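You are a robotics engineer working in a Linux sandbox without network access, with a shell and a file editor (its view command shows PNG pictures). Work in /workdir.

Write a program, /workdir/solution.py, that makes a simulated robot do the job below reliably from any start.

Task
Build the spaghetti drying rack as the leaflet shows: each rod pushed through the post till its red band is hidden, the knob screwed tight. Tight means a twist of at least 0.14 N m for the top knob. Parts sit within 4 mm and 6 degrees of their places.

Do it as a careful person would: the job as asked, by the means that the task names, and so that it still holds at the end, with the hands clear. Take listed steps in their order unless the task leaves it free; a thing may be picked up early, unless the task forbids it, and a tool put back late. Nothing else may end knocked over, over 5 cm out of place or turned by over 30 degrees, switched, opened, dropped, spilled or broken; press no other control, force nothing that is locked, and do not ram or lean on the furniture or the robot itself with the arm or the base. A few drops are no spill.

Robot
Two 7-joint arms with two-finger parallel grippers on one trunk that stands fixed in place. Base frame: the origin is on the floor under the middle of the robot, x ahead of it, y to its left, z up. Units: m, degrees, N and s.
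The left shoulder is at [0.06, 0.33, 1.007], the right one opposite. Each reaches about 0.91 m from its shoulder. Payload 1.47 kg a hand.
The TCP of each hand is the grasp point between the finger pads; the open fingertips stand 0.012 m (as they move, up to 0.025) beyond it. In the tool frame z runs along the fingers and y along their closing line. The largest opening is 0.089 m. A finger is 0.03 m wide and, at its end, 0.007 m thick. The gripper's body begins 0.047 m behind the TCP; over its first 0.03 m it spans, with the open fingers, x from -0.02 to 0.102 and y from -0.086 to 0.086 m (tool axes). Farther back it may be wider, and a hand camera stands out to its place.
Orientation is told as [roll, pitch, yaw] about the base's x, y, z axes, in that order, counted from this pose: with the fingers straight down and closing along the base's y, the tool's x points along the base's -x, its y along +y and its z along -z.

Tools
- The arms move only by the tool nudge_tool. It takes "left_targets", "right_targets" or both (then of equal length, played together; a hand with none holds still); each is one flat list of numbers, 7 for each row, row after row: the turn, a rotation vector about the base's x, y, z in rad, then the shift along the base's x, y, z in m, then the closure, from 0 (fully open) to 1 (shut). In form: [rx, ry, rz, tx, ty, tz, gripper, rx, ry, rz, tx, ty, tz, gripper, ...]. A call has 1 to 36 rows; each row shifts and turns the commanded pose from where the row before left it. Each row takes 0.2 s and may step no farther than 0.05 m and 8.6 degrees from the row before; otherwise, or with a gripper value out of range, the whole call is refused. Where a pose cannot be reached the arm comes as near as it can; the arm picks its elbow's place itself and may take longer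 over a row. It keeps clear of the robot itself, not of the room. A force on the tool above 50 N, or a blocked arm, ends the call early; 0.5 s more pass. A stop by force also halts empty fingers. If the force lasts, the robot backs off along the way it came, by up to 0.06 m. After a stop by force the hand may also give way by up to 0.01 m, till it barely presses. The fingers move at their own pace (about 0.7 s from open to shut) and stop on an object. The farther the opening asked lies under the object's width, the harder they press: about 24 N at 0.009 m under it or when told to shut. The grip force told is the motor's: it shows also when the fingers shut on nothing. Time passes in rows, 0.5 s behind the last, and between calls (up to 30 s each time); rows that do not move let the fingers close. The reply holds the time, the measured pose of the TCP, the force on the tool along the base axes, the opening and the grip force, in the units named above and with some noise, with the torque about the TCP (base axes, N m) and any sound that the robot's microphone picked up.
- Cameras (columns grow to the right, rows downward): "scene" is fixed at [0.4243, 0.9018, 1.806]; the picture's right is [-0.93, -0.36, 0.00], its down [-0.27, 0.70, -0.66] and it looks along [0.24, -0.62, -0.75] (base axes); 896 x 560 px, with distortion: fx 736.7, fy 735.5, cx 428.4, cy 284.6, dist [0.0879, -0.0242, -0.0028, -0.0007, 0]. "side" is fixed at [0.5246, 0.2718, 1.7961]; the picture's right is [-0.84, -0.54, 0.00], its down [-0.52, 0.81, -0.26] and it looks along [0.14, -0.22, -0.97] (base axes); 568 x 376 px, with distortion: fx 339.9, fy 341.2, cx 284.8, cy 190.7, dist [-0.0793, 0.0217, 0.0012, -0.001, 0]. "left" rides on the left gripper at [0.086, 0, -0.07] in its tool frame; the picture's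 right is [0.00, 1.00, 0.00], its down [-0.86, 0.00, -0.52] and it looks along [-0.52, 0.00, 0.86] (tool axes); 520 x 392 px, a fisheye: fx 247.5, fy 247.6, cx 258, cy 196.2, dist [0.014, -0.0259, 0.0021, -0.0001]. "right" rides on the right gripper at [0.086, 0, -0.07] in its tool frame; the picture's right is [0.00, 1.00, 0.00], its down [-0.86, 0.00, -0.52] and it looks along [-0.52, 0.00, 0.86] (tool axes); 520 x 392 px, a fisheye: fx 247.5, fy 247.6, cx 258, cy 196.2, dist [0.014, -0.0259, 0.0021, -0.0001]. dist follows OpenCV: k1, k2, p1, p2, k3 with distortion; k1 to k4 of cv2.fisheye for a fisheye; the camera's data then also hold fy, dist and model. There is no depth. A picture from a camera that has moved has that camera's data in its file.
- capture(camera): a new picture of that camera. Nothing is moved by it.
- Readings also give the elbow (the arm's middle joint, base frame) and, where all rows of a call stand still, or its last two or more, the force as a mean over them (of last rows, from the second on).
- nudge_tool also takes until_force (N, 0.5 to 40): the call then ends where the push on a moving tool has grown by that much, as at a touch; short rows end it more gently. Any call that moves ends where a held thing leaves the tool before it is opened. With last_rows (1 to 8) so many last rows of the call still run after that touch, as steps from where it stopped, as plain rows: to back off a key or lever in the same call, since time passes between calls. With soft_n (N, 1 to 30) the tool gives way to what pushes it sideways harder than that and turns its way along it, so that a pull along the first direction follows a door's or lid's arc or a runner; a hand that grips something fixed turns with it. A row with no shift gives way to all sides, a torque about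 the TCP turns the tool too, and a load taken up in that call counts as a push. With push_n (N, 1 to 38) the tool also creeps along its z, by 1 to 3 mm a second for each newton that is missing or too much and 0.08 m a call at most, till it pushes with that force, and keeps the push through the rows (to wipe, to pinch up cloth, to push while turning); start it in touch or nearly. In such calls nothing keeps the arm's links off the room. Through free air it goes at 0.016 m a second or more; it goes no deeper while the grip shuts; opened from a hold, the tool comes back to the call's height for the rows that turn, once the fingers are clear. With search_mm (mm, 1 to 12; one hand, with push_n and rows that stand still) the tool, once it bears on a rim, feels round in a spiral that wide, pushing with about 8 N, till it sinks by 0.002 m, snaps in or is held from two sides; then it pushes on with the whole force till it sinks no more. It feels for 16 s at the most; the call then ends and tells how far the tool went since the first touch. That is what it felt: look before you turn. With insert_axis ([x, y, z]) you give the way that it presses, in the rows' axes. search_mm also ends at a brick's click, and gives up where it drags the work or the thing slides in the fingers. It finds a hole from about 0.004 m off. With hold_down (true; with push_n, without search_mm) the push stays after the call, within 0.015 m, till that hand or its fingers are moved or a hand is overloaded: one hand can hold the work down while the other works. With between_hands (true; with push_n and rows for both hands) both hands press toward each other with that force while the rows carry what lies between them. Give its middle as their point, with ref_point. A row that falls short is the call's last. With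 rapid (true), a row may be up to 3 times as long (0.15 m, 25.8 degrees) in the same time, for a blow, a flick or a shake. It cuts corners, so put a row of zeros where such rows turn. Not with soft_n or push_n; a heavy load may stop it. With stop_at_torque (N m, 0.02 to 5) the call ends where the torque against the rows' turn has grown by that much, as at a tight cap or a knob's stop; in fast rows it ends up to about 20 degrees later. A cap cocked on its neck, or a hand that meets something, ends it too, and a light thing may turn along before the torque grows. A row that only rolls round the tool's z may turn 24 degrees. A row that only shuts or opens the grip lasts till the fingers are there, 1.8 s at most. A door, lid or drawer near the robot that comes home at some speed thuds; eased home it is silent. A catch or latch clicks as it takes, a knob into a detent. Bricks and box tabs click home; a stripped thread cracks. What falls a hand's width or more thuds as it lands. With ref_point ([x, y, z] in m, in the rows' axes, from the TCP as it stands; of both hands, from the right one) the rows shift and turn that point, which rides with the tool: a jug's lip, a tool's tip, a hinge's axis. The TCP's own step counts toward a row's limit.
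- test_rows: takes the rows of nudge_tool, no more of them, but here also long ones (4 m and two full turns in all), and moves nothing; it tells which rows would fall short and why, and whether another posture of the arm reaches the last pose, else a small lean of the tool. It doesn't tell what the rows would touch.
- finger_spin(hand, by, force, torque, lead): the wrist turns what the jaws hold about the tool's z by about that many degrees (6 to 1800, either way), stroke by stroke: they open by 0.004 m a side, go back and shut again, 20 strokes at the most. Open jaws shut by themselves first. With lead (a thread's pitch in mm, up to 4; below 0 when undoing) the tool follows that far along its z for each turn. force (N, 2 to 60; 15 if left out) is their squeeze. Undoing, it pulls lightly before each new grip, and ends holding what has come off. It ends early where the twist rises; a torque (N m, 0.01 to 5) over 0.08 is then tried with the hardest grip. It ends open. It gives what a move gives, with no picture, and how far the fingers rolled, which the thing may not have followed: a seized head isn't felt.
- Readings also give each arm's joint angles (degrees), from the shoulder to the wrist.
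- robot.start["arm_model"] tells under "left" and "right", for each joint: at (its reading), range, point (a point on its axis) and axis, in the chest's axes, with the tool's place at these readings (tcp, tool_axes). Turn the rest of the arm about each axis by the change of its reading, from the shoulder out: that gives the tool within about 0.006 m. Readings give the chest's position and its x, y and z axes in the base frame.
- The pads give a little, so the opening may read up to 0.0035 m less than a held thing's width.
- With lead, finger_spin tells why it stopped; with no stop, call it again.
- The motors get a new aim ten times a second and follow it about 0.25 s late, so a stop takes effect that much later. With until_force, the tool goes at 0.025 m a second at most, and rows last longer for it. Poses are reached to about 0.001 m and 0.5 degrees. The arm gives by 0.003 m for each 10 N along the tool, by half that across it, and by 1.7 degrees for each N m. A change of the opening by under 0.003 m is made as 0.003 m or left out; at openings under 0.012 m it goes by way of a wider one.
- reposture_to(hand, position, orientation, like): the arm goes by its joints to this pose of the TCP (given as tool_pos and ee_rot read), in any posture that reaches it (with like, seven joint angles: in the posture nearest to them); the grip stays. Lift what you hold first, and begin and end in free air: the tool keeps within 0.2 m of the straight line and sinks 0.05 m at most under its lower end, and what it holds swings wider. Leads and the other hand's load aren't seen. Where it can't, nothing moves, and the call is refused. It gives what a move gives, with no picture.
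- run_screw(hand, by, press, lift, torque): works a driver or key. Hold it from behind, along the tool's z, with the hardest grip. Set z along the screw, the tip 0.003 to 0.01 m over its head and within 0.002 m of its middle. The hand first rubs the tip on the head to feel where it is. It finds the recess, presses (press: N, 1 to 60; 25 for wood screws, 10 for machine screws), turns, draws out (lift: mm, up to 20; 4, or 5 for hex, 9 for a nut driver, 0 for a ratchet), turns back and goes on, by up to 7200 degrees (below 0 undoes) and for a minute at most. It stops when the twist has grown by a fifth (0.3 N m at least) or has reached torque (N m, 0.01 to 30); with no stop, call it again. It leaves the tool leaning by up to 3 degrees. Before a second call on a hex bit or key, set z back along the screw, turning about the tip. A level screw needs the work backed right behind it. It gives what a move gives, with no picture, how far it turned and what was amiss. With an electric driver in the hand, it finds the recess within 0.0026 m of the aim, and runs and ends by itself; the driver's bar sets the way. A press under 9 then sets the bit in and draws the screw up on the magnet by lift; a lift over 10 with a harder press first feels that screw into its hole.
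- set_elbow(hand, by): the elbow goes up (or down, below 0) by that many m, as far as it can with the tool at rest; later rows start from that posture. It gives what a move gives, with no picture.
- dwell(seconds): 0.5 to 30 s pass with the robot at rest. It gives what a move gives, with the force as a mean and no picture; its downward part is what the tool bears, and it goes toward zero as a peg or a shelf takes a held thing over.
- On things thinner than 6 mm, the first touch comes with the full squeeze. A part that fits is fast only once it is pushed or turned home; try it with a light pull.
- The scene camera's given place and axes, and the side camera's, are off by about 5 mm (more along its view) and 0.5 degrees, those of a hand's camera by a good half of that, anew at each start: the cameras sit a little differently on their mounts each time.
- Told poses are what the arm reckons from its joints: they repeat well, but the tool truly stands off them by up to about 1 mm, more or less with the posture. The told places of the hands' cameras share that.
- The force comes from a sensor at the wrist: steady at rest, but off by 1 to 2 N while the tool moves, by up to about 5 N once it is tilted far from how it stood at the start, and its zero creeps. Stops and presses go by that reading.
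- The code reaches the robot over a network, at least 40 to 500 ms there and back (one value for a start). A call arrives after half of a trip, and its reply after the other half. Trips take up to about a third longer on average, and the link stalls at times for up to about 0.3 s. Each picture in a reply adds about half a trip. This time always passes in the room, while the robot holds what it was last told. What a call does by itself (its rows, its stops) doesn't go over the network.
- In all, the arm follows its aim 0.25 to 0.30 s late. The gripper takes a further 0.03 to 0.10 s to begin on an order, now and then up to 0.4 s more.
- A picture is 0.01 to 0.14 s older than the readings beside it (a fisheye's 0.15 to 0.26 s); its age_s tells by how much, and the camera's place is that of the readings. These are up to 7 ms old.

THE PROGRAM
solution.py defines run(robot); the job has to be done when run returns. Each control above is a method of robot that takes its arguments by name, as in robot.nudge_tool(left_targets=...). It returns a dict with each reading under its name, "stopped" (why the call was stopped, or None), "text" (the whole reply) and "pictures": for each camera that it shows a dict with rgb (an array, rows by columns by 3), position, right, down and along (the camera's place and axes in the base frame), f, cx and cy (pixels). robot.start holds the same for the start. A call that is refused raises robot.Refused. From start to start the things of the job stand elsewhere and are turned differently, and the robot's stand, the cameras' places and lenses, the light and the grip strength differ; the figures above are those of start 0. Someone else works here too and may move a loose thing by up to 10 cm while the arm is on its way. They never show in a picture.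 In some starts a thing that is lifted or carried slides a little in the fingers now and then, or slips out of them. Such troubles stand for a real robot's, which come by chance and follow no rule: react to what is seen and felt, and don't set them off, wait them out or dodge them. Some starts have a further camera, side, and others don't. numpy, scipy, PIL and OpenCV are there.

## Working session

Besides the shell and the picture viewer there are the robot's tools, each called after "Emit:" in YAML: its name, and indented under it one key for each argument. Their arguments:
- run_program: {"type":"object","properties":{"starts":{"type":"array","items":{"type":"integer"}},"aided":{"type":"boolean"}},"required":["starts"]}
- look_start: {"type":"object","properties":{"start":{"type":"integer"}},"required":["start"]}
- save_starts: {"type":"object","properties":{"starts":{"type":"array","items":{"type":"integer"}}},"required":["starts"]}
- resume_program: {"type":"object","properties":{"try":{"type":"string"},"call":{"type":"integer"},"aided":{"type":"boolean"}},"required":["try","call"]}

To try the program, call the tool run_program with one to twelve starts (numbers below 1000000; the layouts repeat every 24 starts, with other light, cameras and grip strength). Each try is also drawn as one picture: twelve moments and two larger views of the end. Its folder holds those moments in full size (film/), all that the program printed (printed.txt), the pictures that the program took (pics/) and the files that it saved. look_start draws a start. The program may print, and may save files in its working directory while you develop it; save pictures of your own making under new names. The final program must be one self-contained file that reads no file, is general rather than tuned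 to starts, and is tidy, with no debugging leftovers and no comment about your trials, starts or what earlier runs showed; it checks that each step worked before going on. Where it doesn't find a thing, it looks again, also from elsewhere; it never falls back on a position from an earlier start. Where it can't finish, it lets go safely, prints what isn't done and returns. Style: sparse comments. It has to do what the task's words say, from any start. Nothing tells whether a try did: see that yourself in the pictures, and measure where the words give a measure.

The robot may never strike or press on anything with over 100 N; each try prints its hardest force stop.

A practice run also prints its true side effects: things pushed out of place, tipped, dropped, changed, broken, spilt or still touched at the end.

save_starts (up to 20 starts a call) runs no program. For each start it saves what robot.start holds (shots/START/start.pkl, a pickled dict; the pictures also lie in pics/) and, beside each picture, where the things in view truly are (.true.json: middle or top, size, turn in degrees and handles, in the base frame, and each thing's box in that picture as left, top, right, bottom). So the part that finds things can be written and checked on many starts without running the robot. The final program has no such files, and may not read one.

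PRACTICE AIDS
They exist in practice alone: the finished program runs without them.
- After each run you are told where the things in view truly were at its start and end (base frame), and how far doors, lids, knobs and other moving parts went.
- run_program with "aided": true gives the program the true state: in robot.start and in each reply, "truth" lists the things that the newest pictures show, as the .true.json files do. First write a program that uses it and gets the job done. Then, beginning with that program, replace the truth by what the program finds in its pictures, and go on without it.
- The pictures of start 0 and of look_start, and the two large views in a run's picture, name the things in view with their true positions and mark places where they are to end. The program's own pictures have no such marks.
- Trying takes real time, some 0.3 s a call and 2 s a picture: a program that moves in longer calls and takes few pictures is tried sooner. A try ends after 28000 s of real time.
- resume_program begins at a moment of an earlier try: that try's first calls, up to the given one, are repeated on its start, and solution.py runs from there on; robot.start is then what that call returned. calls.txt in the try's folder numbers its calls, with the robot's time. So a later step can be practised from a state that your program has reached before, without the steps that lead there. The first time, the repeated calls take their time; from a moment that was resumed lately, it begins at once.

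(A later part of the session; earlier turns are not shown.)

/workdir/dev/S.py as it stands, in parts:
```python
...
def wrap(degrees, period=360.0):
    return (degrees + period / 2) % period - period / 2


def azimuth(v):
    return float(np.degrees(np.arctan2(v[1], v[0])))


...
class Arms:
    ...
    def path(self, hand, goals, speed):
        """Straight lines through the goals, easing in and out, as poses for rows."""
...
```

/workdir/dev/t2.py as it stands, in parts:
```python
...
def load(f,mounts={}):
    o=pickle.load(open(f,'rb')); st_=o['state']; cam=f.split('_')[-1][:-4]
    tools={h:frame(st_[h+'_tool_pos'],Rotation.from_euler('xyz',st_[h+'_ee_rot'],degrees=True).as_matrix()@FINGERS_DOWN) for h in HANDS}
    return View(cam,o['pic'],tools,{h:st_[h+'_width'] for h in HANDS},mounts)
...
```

View /workdir/runs/038_start205/film.png

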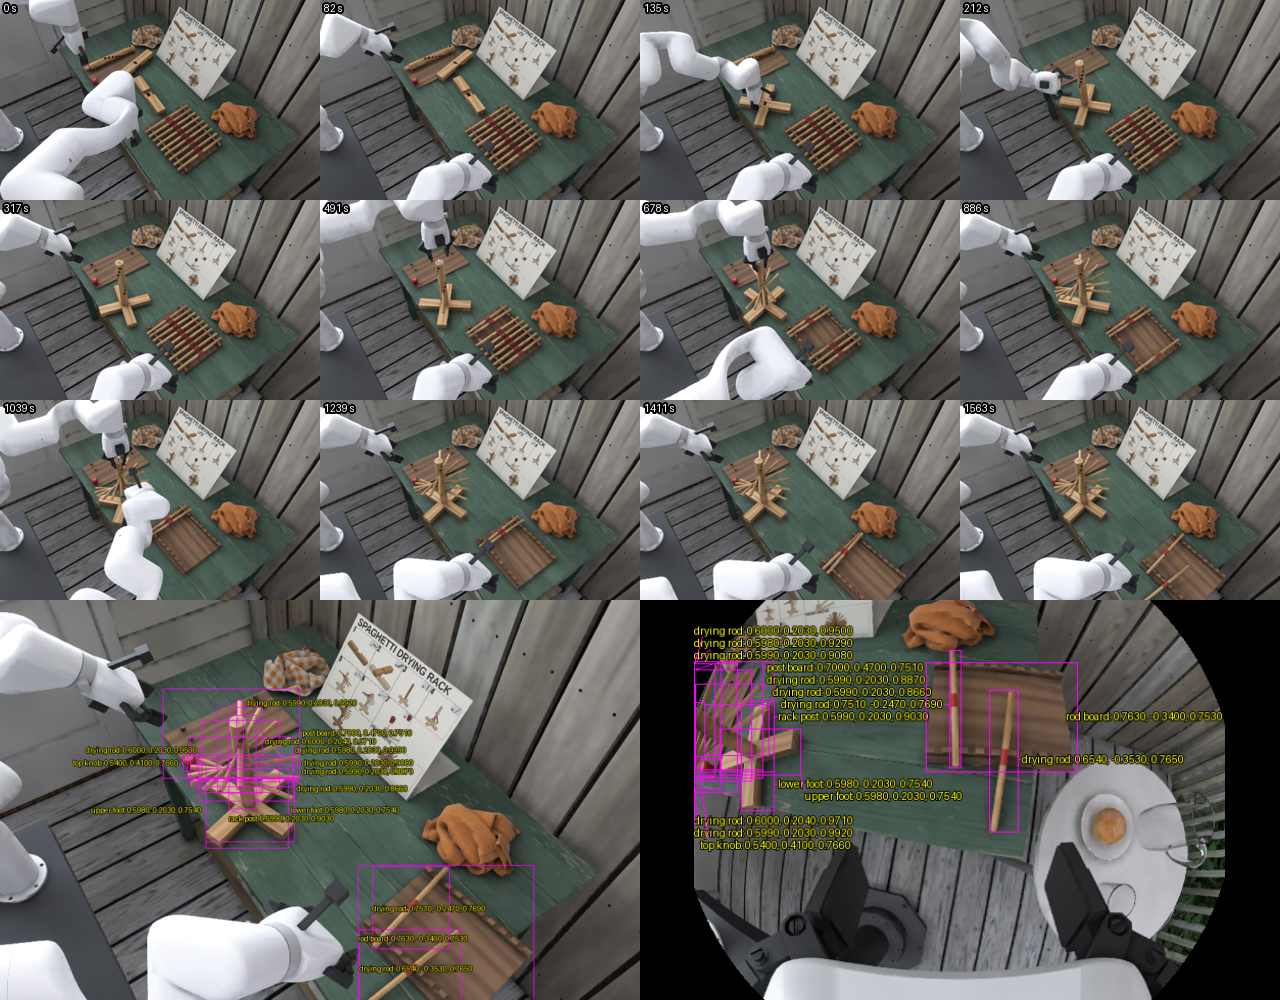

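```bash
cd /workdir/dev; cat pv.py; python3 - <<'E'
from S import *
for run,st in (('038_start205','s1076'),('038_start205','s330'),('038_start205','s477')):
    S_=pickle.load(open(f'../runs/{run}/{st}.pkl','rb'))
    print(st,[(np.round(t[3][:3,3],3).tolist(),round(azimuth(t[3][:3,2]),1)) for t in S_['loose'] if t[0]=='Rod'])
E
grep -n "" ../runs/038_start207/calls.txt | sed -n 488,512p | cut -c1-220; python3 pv.py 520 038_start205:158 038_start205:44 038_start205:132
```

```text
import sys,pickle,cv2,numpy as np
ims=[]
for a in sys.argv[2:]:
    r,n=a.split(':'); o=pickle.load(open(f'/workdir/runs/{r}/v{int(n):03d}.pkl','rb')); im=o['pic']['rgb'][...,2::-1]
    w=int(sys.argv[1]); im=cv2.resize(np.ascontiguousarray(im),(w,w*392//520),interpolation=cv2.INTER_AREA); cv2.putText(im,a[-7:]+' '+o['camera'],(4,14),0,.45,(0,255,255)); ims.append(im)
cv2.imwrite('/workdir/dev/v/a.png',np.hstack(ims))
s1076 [([0.719, -0.029, 0.766], 2.5), ([0.715, -0.007, 0.769], 6.1)]
s330 [([0.725, -0.146, 0.766], 2.7), ([0.722, -0.088, 0.766], 2.7), ([0.727, -0.175, 0.765], 2.8), ([0.724, -0.118, 0.766], 2.7), ([0.72, -0.03, 0.766], 2.8), ([0.721, -0.059, 0.766], 2.7), ([0.728, -0.205, 0.765], 2.8), ([0.729, -0.233, 0.765], 2.8), ([0.716, -0.008, 0.769], 6.1)]
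s477 [([0.724, -0.145, 0.766], 2.5), ([0.726, -0.174, 0.766], 2.6), ([0.723, -0.117, 0.766], 2.5), ([0.719, -0.029, 0.765], 2.5), ([0.727, -0.204, 0.766], 2.5), ([0.728, -0.232, 0.766], 2.5), ([0.715, -0.007, 0.769], 6.0), ([0.718, -0.087, 0.765], 2.5)]
488:488 801.1 s nudge_tool
489:489 803.3 s nudge_tool
490:490 803.8 s capture
491:491 804.4 s capture
492:492 806.3 s nudge_tool
493:493 806.6 s test_rows
494:494 810.5 s nudge_tool
495:495 811.7 s nudge_tool
496:496 814.9 s nudge_tool
497:497 815.4 s capture
498:498 816.9 s nudge_tool
499:499 818.3 s nudge_tool
500:500 821.6 s nudge_tool
501:501 822.1 s capture
502:502 824.6 s nudge_tool
503:503 825.1 s capture
504:504 825.7 s test_rows
505:505 829.2 s nudge_tool
506:506 830.2 s nudge_tool
507:507 830.7 s capture
508:508 832.4 s nudge_tool
509:509 833.0 s capture
510:510 834.5 s nudge_tool
511:511 836.9 s nudge_tool
512:512 838.3 s nudge_tool
```

View /workdir/dev/v/a.png

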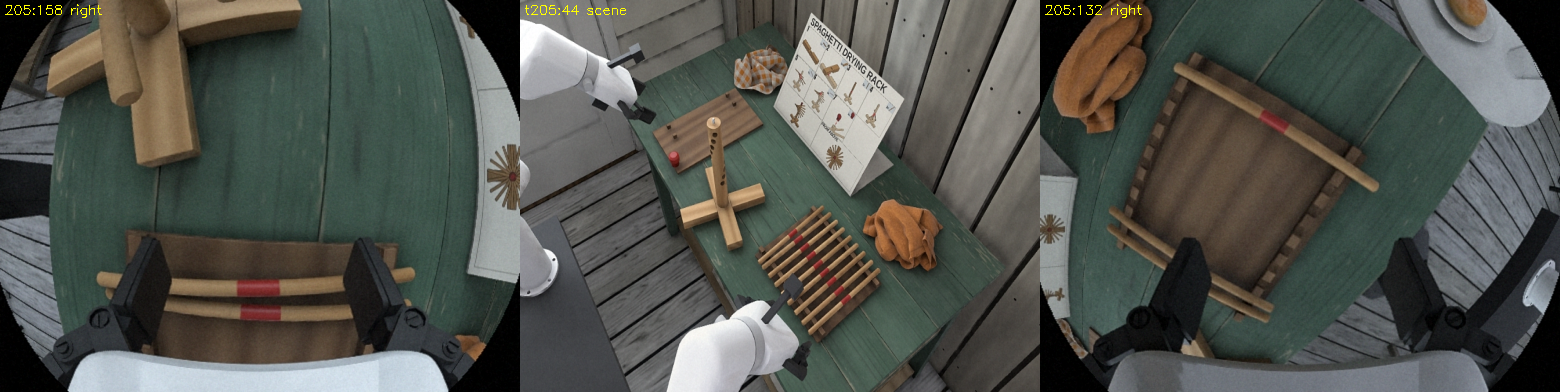

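```bash
cd /workdir/dev; cat > w9.py <<'E'
from S import *
import glob,re
for run in sorted(glob.glob('../runs/02[4-9]_*')+glob.glob('../runs/03[0348]_*')):
    try: L=open(run+'/log.txt').read().split('\n')
    except: continue
    for i,l in enumerate(L):
        if l.startswith('Trouble with') and ('left the tool' in l or 'slipped' in l or 'not where it was' in l):
            nx=[x for x in L[i:] if x.startswith('STEP')]
            if not nx: continue
            t=float(nx[0].split()[-3]); f=f'{run}/s{t:.0f}.pkl'
            if not os.path.exists(f): continue
            S_=pickle.load(open(f,'rb')); R=[x[3] for x in S_['loose'] if x[0]=='Rod']; txt=''
            if 'rod' in l.split(':')[0] and R:
                ax=np.median([wrap(azimuth(r[:3,2]),180) for r in R]); z=np.median([r[2,3] for r in R])
                for r in R:
                    if abs(wrap(azimuth(r[:3,2])-ax,180))>1.2 or abs(r[2,3]-.766)>.002:
                        d=[]
                        for s in (-.1,0,.1):
                            p=r[:3,3]+s*r[:3,2]*np.sign(r[0,2]); d.append(min([norm(np.cross(p-o[:3,3],o[:3,2])[2:]) if 0 else abs(np.cross(p-o[:3,3],o[:3,2])[2]) for o in R if o is not r],default=1))
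                        txt+=f' [{np.round(r[:3,3],3)} yaw{wrap(azimuth(r[:3,2])-ax,180):.0f} d{np.round(np.array(d)*1e3).astype(int)}]'
            prev=[x for x in L[max(i-4,0):i] if 'hold' in x]
            if 'not where' in l and i and sum('not where' in x for x in L[:i])>0: continue
            print(run[8:11],run[-3:],l[13:].split(':')[0],'MOVED' if 'not where' in l else 'slip'+(' late' if prev else ' lift'),len(R),txt)
E
python3 w9.py
```

```text
024 t72 the lower foot MOVED 9 
024 t73 rod 1 slip late 9  [[ 0.713 -0.23   0.768] yaw-0 d[28 29 29]] [[ 0.711 -0.289  0.768] yaw0 d[27 27 27]] [[ 0.712 -0.259  0.768] yaw0 d[29 29 29]] [[ 0.707 -0.317  0.772] yaw0 d[27 27 27]] [[ 0.717 -0.144  0.769] yaw-0 d[27 27 27]] [[ 0.719 -0.086  0.769] yaw-0 d[58 58 58]] [[0.598 0.005 0.758] yaw26 d[ 40  85 129]]
024 t73 rod 9 MOVED 2  [[ 0.718 -0.102  0.767] yaw3 d[ 8 20 32]] [[ 0.725 -0.123  0.768] yaw-3 d[ 9 21 33]]
024 t77 rod 9 MOVED 0 
024 t79 centring the rods up to rod 9 MOVED 0 
024 t80 centring the rods up to rod 9 MOVED 0 
024 t82 centring the rods up to rod 9 MOVED 0 
024 t85 centring the rods up to rod 9 MOVED 0 
024 t87 the upper foot slip late 9 
024 t87 rod 3 MOVED 7  [[ 0.741 -0.272  0.768] yaw0 d[28 28 27]] [[ 0.737 -0.157  0.764] yaw-0 d[28 28 28]]
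024 t87 rod 3 slip lift 8  [[ 0.741 -0.272  0.768] yaw0 d[28 28 28]] [[ 0.736 -0.063  0.758] yaw8 d[35 22  8]]
024 t87 rod 3 slip late 8  [[ 0.741 -0.273  0.768] yaw-0 d[28 28 28]] [[0.676 0.048 0.753] yaw18 d[11  8  4]] [[0.679 0.057 0.746] yaw16 d[11  7  4]]
024 t87 rod 8 slip lift 2  [[ 0.739 -0.274  0.767] yaw-8 d[292 320 349]] [[0.677 0.045 0.754] yaw8 d[293 322 350]]
024 t89 rod 9 MOVED 1 
024 t90 the lower foot MOVED 9 
024 t90 the lower foot slip lift 9 
024 t91 centring the rods up to rod 9 MOVED 0 
027 103 rod 9 MOVED 1 
027 110 rod 2 slip late 8 
027 110 rod 9 slip lift 1 
027 114 the lower foot MOVED 9 
027 117 rod 4 slip late 6  [[ 0.673 -0.144  0.768] yaw6 d[56 66 76]]
027 117 rod 7 slip late 3  [[ 0.666 -0.1    0.76 ] yaw54 d[114 194 275]]
027 117 rod 8 MOVED 2 
027 117 rod 8 slip late 2  [[ 0.69  -0.324  0.766] yaw-18 d[116 173 230]] [[ 0.646 -0.146  0.766] yaw18 d[118 175 232]]
027 t96 rod 8 MOVED 3  [[1.017 0.028 0.759] yaw17 d[242 272 302]]
027 t98 the lower foot MOVED 10 
029 120 the lower foot MOVED 9 
029 123 rod 4 slip late 6  [[ 0.716 -0.213  0.77 ] yaw5 d[29 37 44]]
029 124 the lower foot MOVED 9 
029 127 the lower foot MOVED 9 
030 133 the knob MOVED 0 
030 134 the lower foot MOVED 9 
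030 137 the lower foot slip late 9 
030 137 rod 8 slip lift 2 
030 138 the lower foot MOVED 9 
030 139 rod 2 slip late 8  [[ 0.687 -0.119  0.769] yaw5 d[27 37 46]]
030 139 centring the rods up to rod 8 MOVED 1 
030 140 the lower foot MOVED 9 
030 140 the lower foot slip late 9 
030 140 the upper foot slip late 9 
030 140 rod 2 slip lift 8 
030 140 rod 2 slip lift 8 
030 140 rod 7 slip lift 3 
030 143 the lower foot MOVED 9 
033 144 the lower foot MOVED 9 
033 144 rod 8 slip lift 2 
033 145 the lower foot slip lift 9 
033 145 the lower foot MOVED 9 
033 148 rod 9 slip late 1 
033 148 rod 9 slip lift 1  [[ 0.669 -0.338  0.769] yaw0 d[1000 1000 1000]]
033 148 rod 9 slip lift 1 
033 152 the lower foot slip late 10 
033 152 the lower foot MOVED 10 
034 161 rod 5 slip lift 5 
034 161 rod 9 slip lift 1 
034 164 the lower foot slip late 9 
034 164 rod 7 slip lift 3 
034 175 rod 9 slip late 1  [[ 0.729 -0.368  0.769] yaw0 d[1000 1000 1000]]
038 201 rod 9 MOVED 0 
038 202 rod 6 slip late 4  [[ 0.652 -0.326  0.771] yaw8 d[46 61 76]]
038 202 rod 7 slip lift 3 
038 202 rod 7 MOVED 3 
038 205 rod 1 slip lift 9  [[ 0.716 -0.008  0.769] yaw3 d[16 22 28]]
038 205 rod 2 slip lift 8  [[ 0.715 -0.007  0.769] yaw3 d[16 22 28]]
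038 205 rod 7 slip late 3  [[ 0.715 -0.007  0.769] yaw4 d[15 21 28]]
038 205 rod 8 MOVED 3  [[ 0.727 -0.113  0.765] yaw-5 d[12 20 28]] [[ 0.731 -0.092  0.769] yaw0 d[0 0 0]] [[ 0.724 -0.093  0.769] yaw0 d[0 0 0]]
038 206 the lower foot MOVED 9 
038 207 the knob MOVED 0 
038 208 the lower foot MOVED 9 
038 208 the lower foot slip late 9 
038 210 the lower foot MOVED 9 
038 211 centring the rods up to rod 9 MOVED 0 
038 212 rod 8 slip lift 2 
```

```bash
cd /workdir; wc src/*.py; cat /tmp/p1.py; ls dev | head -100
```

```text
   108    401   3133 src/a_geom.py
   272   1827  12598 src/b_shapes.py
   205   1322  10224 src/c_fit.py
   255   1656  12528 src/d_find.py
   187   1016   8929 src/e_arm.py
   433   2448  21938 src/f_work.py
   802   4491  40308 src/g_job.py
  2262  13161 109658 total
import re
def sub(f,a,b):
    s=open(f).read(); assert s.count(a)==1,(f,a,s.count(a)); open(f,'w').write(s.replace(a,b))
def between(f,a,b,new):
    s=open(f).read(); i=s.index(a); j=s.index(b,i); open(f,'w').write(s[:i]+new+s[j:])
S.py
base.py
c1.py
c2.py
cam.py
crop.py
devtail.py
empty.py
j1.py
k1.py
kin.py
meas.py
mk.sh
mont.py
pv.py
rods.py
short.sh
show.py
t1.py
t10.py
t11.py
t2.py
t3.py
t4.py
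t5.py
t50.py
t51.py
t52.py
t53.py
t54.py
t6.py
t7.py
t8.py
t9.py
tr.sh
truth.py
tv.py
v
w1.py
w2.py
w3.py
w4.py
w5.py
w6.py
w7.py
w8.py
w9.py
x1.py
x2.py
x20.py
x21.py
x22.py
x3.py
x30.py
x31.py
x32.py
x4.py
x5.py
x6.py
x7.py
x8.py
x9.py
y1.py
y2.py
y3.py
y4.py
y5.py
y6.py
y7.py
y8.py
y9.py
z1.py
z10.py
z11.py
z2.py
z3.py
z4.py
z5.py
z6.py
z7.py
z8.py
z9.py
```

```bash
cd /workdir; sed -n 1,330p src/g_job.py
```

```text
# ---------------------------------------------------------------- the job

BUILD_YAW, ROD_HEADING, POST_LAG, KNOB_GRIP, TIGHT = 45, 80, 8, 0.04, 0.14
ROD_GRASPS = (0.07, 58), (0.056, 60), (0.045, 62), (0.09, 58), (0.1, 45)
TIPPING, FOOT_HEADING, FROM_EDGE = (-27, 63), 50, (0.13, 0.1, 0.075, 0.045)
ABOVE = (0, 25), (-45, 22), (45, 22), (-20, 12), (20, 35), (-80, 25)
FLANKS = ((15, 68), (25, 68), (35, 68)), ((95, 68), (85, 68), (75, 68))
RINGS = (0.0011, 0), (0.0022, 0), (0.0018, 45)
SEARCH = np.array([0 * EX] * 2 + [radius * bearing(start + a) for radius, start in RINGS for a in (0, 180, 90, 270)])
SEATED_POST, STANDING_FOOT = give(2, (1, 1, 3)), give((3, 3, 0.3), (0.1, 0.1, 3))


def facing(place, held, heading):
    """The tool pose that brings a round part to its place with the camera towards heading."""
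    tool = place @ inv(held)
    return turn(place[:3, 2], heading - azimuth(tool[:3, 0]), place[:3, 3]) @ tool


def foot_grasps(foot, offsets=(0.045, 0.07, 0.09)):
    grasps = [(turn(EZ, flip) @ hand_at((-offset, 0, FOOT_H - 0.002), 0, tilt), offset * 400 + tilt)
              for offset in offsets for tilt in (0, 25, 45) for flip in (0, 180)]
    grasps.sort(key=lambda g: g[1] + 0.05 * abs(azimuth((foot.pose @ g[0])[:3, 0])))
    return [grasp for grasp, _ in grasps]


def knob_hold(middle, heading, tilt):
    return hand_at(middle, heading, tilt, 0.0184) @ shift(x=0.003)


def axis_grasp(body, height, sense, tilt, depth):
    """A grasp across a lying round part, in the part's frame."""
    point = apply(body.pose, (0, 0, height))
    slope = np.degrees(np.arcsin(sense * body.axis[2]))
    return inv(body.pose) @ hand_at(point, azimuth(sense * body.axis), tilt + slope, depth)


def corner_depth(tilt, under):
    """The depth of a tilted grasp at which the fingers' lowest corner is that far under the point taken."""
    return 0.025 + (0.015 * np.sin(np.radians(tilt)) - under) / np.cos(np.radians(tilt))


class Job(Workshop):
    def __init__(self, robot):
        super().__init__(robot)
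        self.base = self.post = self.knob = None
        self.tight, self.checks_due, self.lift = False, 0, 0.0
        self.mishaps = Failed, robot.Refused, ValueError

    def part(self, kind):
        if not self.parts(kind):
            raise Failed(f'the {kind.name} is not in sight')
        return self.parts(kind)[0]

    def add(self, body):
        if body in self.loose:
            self.loose.remove(body)
        self.built.append(body)
        return body

    def fit_rack(self, views, reach=3):
        """Follows the feet and the post, which has some play in them; one that shows badly goes with the other."""
        before = {body: body.pose for body in (self.base, self.post) if body}
        fit(views, list(before), [STANDING_FOOT, SEATED_POST][:len(before)], self.bodies, reach)
        best = best_of(before)
        for body, pose in before.items():
            if body.score < 0.4:
                body.pose = frame(best.at - before[best][:3, 3]) @ pose if best.score >= 0.4 else pose
        if best.score < 0.4:
            raise Failed('the rack is not where it was')
        if self.post:
            play = wrap(azimuth(self.post.pose[:3, 0]) - azimuth(self.base.axis), 90)
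            if self.post.shape.filled == RODS or abs(play) > 7:
                self.post.pose = self.post.pose @ turn(EZ, -play)

    def post_top(self):
        return apply(self.post.pose, POST_H * EZ)

    def choose_site(self):
        """A place where the feet can turn and both hands reach the post."""
        room, inset = self.room([b for b in self.loose if isinstance(b.shape, (LowerFoot, Knob))])
        distance = norm((GRID - self.chains[LEFT].shoulder)[..., :2], axis=-1)
        cost = (0.5 * distance + 10 * np.maximum(SWEEP + 0.008 - room, 0) + np.maximum(SWEEP + 0.03 - room, 0)
                + 3 * np.maximum(0.11 - inset, 0) + 8 * np.maximum(distance - 0.605, 0) + (inset < 0.06))
        offset, tilt = ROD_GRASPS[0]
        for i in np.argsort(cost[::2, ::2], axis=None)[:400:4]:
            site = GRID[::2, ::2].reshape(-1, 3)[i] + self.table * EZ
            top = site + (FOOT_H + POST_H) * EZ
            threading = hand_at(top - offset * bearing(ROD_HEADING), ROD_HEADING, tilt)
            if self.reaches(LEFT, hand_at(top + 0.07 * EZ, 0)) and self.reaches(RIGHT, threading):
                self.site = site
                return
        raise Failed('there is no room to build the rack')

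    def handy(self, point):
        """Whether the left arm gets to a point past the finished rack."""
        way, rack = ((p - self.chains[LEFT].shoulder)[:2] for p in (point, self.base.at if self.base else self.site))
        return norm(np.clip(rack @ way / (way @ way), 0, 1) * way - rack) > SWEEP + 0.06

    def tipping_place(self, knob):
        """A spot, well in from the table's edge, and a heading at which the left hand can tip the knob over."""
        for inset, heading in product(FROM_EDGE, (0, -40, -80)):
            spots = self.spots(knob, 0.04, self.chains[LEFT].shoulder, (0 * EX, 0.1 * bearing(heading)), inset)
            for spot in spots[:30:3]:
                poses = [knob_hold(spot + 0.0185 * EZ + 0.01 * EX, heading, tilt) for tilt in TIPPING]
                if all(self.can_put(LEFT, knob, pose, 0.06) for pose in poses):
                    return [(spot, heading)]
        return []

    def waiting_places(self, knob):
        """Spots at which the left hand can take the knob later, those well in from the table's edge first."""
        for inset in FROM_EDGE:
            spots = [s for s in self.spots(knob, 0.03, self.chains[LEFT].shoulder, from_edge=inset) if self.handy(s)]
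            free = (s for s in spots[:40:2] if self.can_put(LEFT, knob, hand_at(s + (0.01, 0, KNOB_GRIP), 0), 0.056))
            yield from islice(free, 4)

    def knob_moves(self, knob):
        """Ways to pick the knob up and set it down, those that leave it nearest to ready first."""
        lies, moves, bench = abs(knob.axis[2]) < 0.7, [], self.tipping_place(knob)
        headings = sorted(wrap(azimuth(knob.axis) + np.arange(0, 360, 90)), key=abs) if lies else (0, -35, 35, -70, 70)
        spots = list(self.waiting_places(knob))
        for heading in headings:
            slope = np.degrees(np.arctan2(knob.axis @ bearing(heading), -knob.axis[2]))
            by_ends = abs(knob.axis @ bearing(heading + 90)) > 0.7
            for tip in (0,) if by_ends else (wrap(180 - slope), 90, -90, 0):
                for tilt in (tilt for tilt in (0, *TIPPING, 30, 50) if -31 < tilt + tip < 68):
                    rise = 0 if by_ends else round(-np.cos(np.radians(slope + tip)))
                    grasp = inv(knob.pose) @ knob_hold(knob.middle, heading, tilt)
                    ready = [(spot, end) for spot in spots for end in (0, -40, 40)] if rise == 1 else []
                    halfway = [(spot, end + way) for spot, end in bench for way in ((90, -90) if by_ends else (0,))]
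                    for rank, ends in ((2, ready), (rise, halfway * bool(rise < 1 or tip))):
                        places = [knob_hold(spot + 0.0185 * EZ, end, tilt + tip) @ inv(grasp) for spot, end in ends]
                        moves += [(-rank, abs(heading) + abs(tip) / 2, (grasp, 0.06, places))] if places else []
        return [move for *_, move in sorted(moves, key=lambda move: move[:2])]

    def knob_grasp(self, knob):
        grasps = [inv(knob.pose) @ hand_at(knob.at + KNOB_GRIP * EZ, heading) for heading in (0, -40, 40, -80, 80)]
        return next((grasp for grasp in grasps if self.can_take(LEFT, knob, grasp, 0.056)), None)

    def ready_knob(self):
        """Stands the knob upright where the left hand can take it once the rods are in."""
        for _ in range(6):
            knob = self.part(Knob)
            hand = LEFT if knob.middle[1] > 0 else RIGHT
            self.make_way(hand)
            if self.strained(hand):
                self.go_home(hand)
            views = self.close_views(hand, knob.middle, 2, depth=0.1)
            seen = knob_at(views, knob.middle, [b for b in self.bodies if b is not knob]) if views else knob
            if seen.score < 0.55:
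                self.lose(knob)
                raise Failed('the knob is not where it was')
            knob.pose = seen.pose
            if abs(knob.axis[2]) > 0.7:
                knob.pose = frame(knob.middle) @ turn(EX, 0 if knob.axis[2] > 0 else 180) @ shift(z=-KNOB_H / 2)
            if knob.axis[2] > 0.7 and (self.post or self.handy(knob.at)) and self.knob_grasp(knob) is not None:
                return knob
            self.carry(knob, self.knob_moves(knob), hand)
        raise Failed('the knob does not stand upright')

    def bring(self, body, grasps, opening, hand, wanted):
        """Lays a long part down at a place where wanted() finds a grasp on it for that hand."""
        near, places = np.array([0.66, 1.2 * HOME[hand][1, 3]]), []
        for yaw in (0, 30, -30, 60, -60, 90, -90):
            level = turn(np.cross(body.axis, EZ), -np.degrees(np.arcsin(body.axis[2])))
            for spot in self.spots(body, 0.04, near, along(bearing(yaw), 0.12, 0.03))[:3]:
                for way in (0,) if isinstance(body.shape, Post) else (0, 180):
                    rot = (turn(EZ, yaw + way - azimuth(body.axis)) @ level @ body.pose)[:3, :3]
                    place = frame(spot + body.shape.rests * EZ, rot) @ shift(z=-body.shape.middle)
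                    places.append((norm(spot[:2] - near) + abs(yaw) / 400, place))
        places.sort(key=lambda entry: entry[0])
        places = list(islice((place for _, place in places if wanted(Body(body.shape, place)) is not None), 12))
        self.carry(body, [(grasp, opening, places) for grasp in grasps], hand)

    def lay_lower_foot(self):
        if not self.parts(Knob):
            self.survey(thorough=True)
        if self.site is None:
            self.choose_site()
        if any(knob.axis[2] < 0.7 or not self.handy(knob.at) for knob in self.parts(Knob)):
            self.ready_knob()
        foot = self.part(LowerFoot)
        options = []
        for grasp in foot_grasps(foot):
            places = [upright(self.site, BUILD_YAW + flip) for flip in (0, 180)]
            options.append((grasp, 0.066, sorted(places, key=lambda p: abs(azimuth((p @ grasp)[:3, 0])))))
        hand = self.carry(foot, options)
        fit([self.look(hand)], [foot], [give((4, 4, 1), (0.1, 0.1, 4))], self.bodies, reach=5)
        if foot.score < 0.6:
            self.lose(foot)
            raise Failed('the lower foot does not lie where it should')
        self.base = self.add(foot)

    def lower_in(self, body, seat, depth, point, sight):
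        """Lowers a held part by depth into the seat that seat() gives; sight() looks and gives a shift for the aim."""
        hand = body.hand

        def short():
            return body.world(self.tools())[2, 3] - seat()[2, 3]

        for offset in SEARCH:
            self.go(hand, shift(z=depth + 0.006) @ seat() @ inv(body.pose), speed=0.06)
            goal = frame(sight()) @ seat() @ frame(offset) @ inv(body.pose)
            self.go(hand, shift(z=depth + 0.003) @ goal, speed=0.04)
            self.home_in(hand, shift(z=depth + 0.003) @ goal, apply(body.pose, point), within=0.0003, free=-EZ)
            for force in (6, 14):
                if short() > 0.003:
                    self.feel(hand, (0, 0, -short() - 0.005), force, step=0.002)
            if self.width(hand) < 0.006:
                raise Failed(f'the {body.shape.name} slipped out')
            if short() < 0.35 * depth:
                return
            self.go(hand, shift(z=depth + 0.005 - short()) @ self.tool(hand), speed=0.04)
        raise Failed(f'the {body.shape.name} does not go in')

    def upper_foot_grasp(self, foot):
        return next((g for g in foot_grasps(foot, (0.045, 0.065)) if self.can_take(LEFT, foot, g, 0.062)), None)

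    def cross_upper_foot(self):
        foot = self.part(UpperFoot)
        grasp = self.upper_foot_grasp(foot)
        if grasp is None:
            return self.bring(foot, foot_grasps(foot), 0.062, LEFT, self.upper_foot_grasp)
        self.make_way(LEFT)
        self.take(LEFT, foot, [grasp], 0.062)
        flip = min((90, -90), key=lambda a: abs(azimuth((self.base.pose @ turn(EZ, a) @ grasp)[:3, 0])))

        def seat():
            return self.base.pose @ turn(EZ, flip)

        def sight():
            views = [self.look(LEFT)]
            self.check_hold(foot, views)
            self.fit_rack(views, reach=2)
            return np.zeros(3)

        self.travel(LEFT, shift(z=0.05) @ seat() @ inv(foot.pose))
        self.fit_rack([self.look(LEFT)], reach=5)
        self.lower_in(foot, seat, FOOT_H / 2, (0, 0, 0), sight)
        self.let_go(foot)
        self.go(LEFT, shift(z=0.08) @ self.aim[LEFT], speed=0.12)
        self.loose.remove(foot)
        if not self.see_cross([self.look(LEFT)]):
            self.lost.append(foot.middle)
            raise Failed('the feet are not joined')

    def see_cross(self, views):
        cross = Body(Cross(), self.base.pose)
        fit(views, [cross], [STANDING_FOOT], reach=3)
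        if cross.score > 0.72:
            self.base, self.built = cross, [cross]
        return self.base is cross

    def turn_cross(self, degrees):
        """Turns the joined feet on the table by the upper one."""
        grasps = [self.base.pose @ turn(EZ, a) @ hand_at((-0.05, 0, FOOT_H - 0.002), 0) for a in (90, -90)]
        start = min(grasps, key=lambda g: abs(wrap(azimuth(g[:3, 0]) + degrees / 2 + 20)))
        self.make_way(LEFT)
        self.grip(LEFT, 0.066)
        self.travel(LEFT, shift(z=0.05) @ start)
        self.feel(LEFT, (0, 0, -0.05), 4)
        self.grip(LEFT)
        turns = [turn(EZ, a, self.base.at) for a in np.linspace(0, degrees, int(abs(degrees) / 4) + 2)[1:]]
        self.play(LEFT, [t @ start for t in turns + turns[-1:] * 2])
        self.base.pose = turns[-1] @ self.base.pose
        self.grip(LEFT, 0.066)
        self.go(LEFT, shift(z=0.08) @ self.aim[LEFT], speed=0.12)
        self.fit_rack([self.look(LEFT)], reach=8)

    def post_grasp(self, post):
        grasps = [axis_grasp(post, height, 1, 0, 0.01) for height in (0.12, 0.1, 0.08) if abs(azimuth(post.axis)) < 100]
        return next((grasp for grasp in grasps if self.can_take(LEFT, post, grasp, 0.056)), None)

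    def stand_post(self):
        post = self.part(Post)
        grasp = self.post_grasp(post)
        if grasp is None:
            grasps = [axis_grasp(post, 0.14 - sense * offset, sense, tilt, 0.012)
                      for offset in (0, 0.06) for tilt in (0, 25, 45) for sense in (1, -1)]
            return self.bring(post, grasps, 0.056, LEFT, self.post_grasp)
        need = wrap(BUILD_YAW - 90 - azimuth((self.base.pose @ grasp)[:3, 2]), 180)
        if abs(need) > 22:
            return self.turn_cross(need)
        self.make_way(LEFT)
        self.take(LEFT, post, [grasp], 0.056)
        flip = min((0, 180), key=lambda a: abs(azimuth((self.base.pose @ turn(EZ, a) @ grasp)[:3, 2]) + 45))

        def seat():
            return self.base.pose @ shift(z=FOOT_H) @ turn(EZ, flip)

        def both_views():
            return reconcile([self.look(hand) for hand in HANDS], [self.base, post], [STANDING_FOOT, HELD])

        def sight():
            self.travel(RIGHT, beside)
            views = both_views()
            self.check_hold(post, views)
            self.fit_rack(views, reach=2)
            flanking = [view for sides in FLANKS for view in self.close_views(RIGHT, seat()[:3, 3], 1, sides=sides)]
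            return tenon_error(views[1:] + flanking, post, self.base) * (1, 1, 0)

        beside = hand_at(self.base.at + 0.075 * EZ - 0.14 * bearing(50), 50, 68)
        self.travel(LEFT, shift(z=0.065) @ seat() @ inv(post.pose))
        self.travel(RIGHT, beside)
        self.fit_rack(both_views(), reach=5)
        self.lower_in(post, seat, TENON_H, (0, 0, -TENON_H), sight)
        self.let_go(post)
        self.grip(LEFT, 0.07)
        self.withdraw(LEFT)
        views = both_views()
        self.fit_rack(views, reach=5)
        self.loose.remove(post)
        seen = self.see_post(views)
        if not seen:
            self.loose.append(post)
            raise Failed('the post does not stand in the feet')
        for hand in (RIGHT, LEFT):
            self.go_home(hand)

    def see_post(self, views):
        seat = self.base.pose @ shift(z=FOOT_H)
        post = Body(Post(seated=True), seat)
        fit(views, [post], [give((1, 1, 3), (1.5, 1.5, 3))], [self.base], reach=5)
        if post.score > 0.55 and angle(post.axis, EZ) < 4 and norm(post.at - seat[:3, 3]) < 0.004:
            self.post = self.add(post)
        return self.post is post

    def over_post(self, heading, height):
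        return hand_at(self.post_top() + height * EZ, heading)
```

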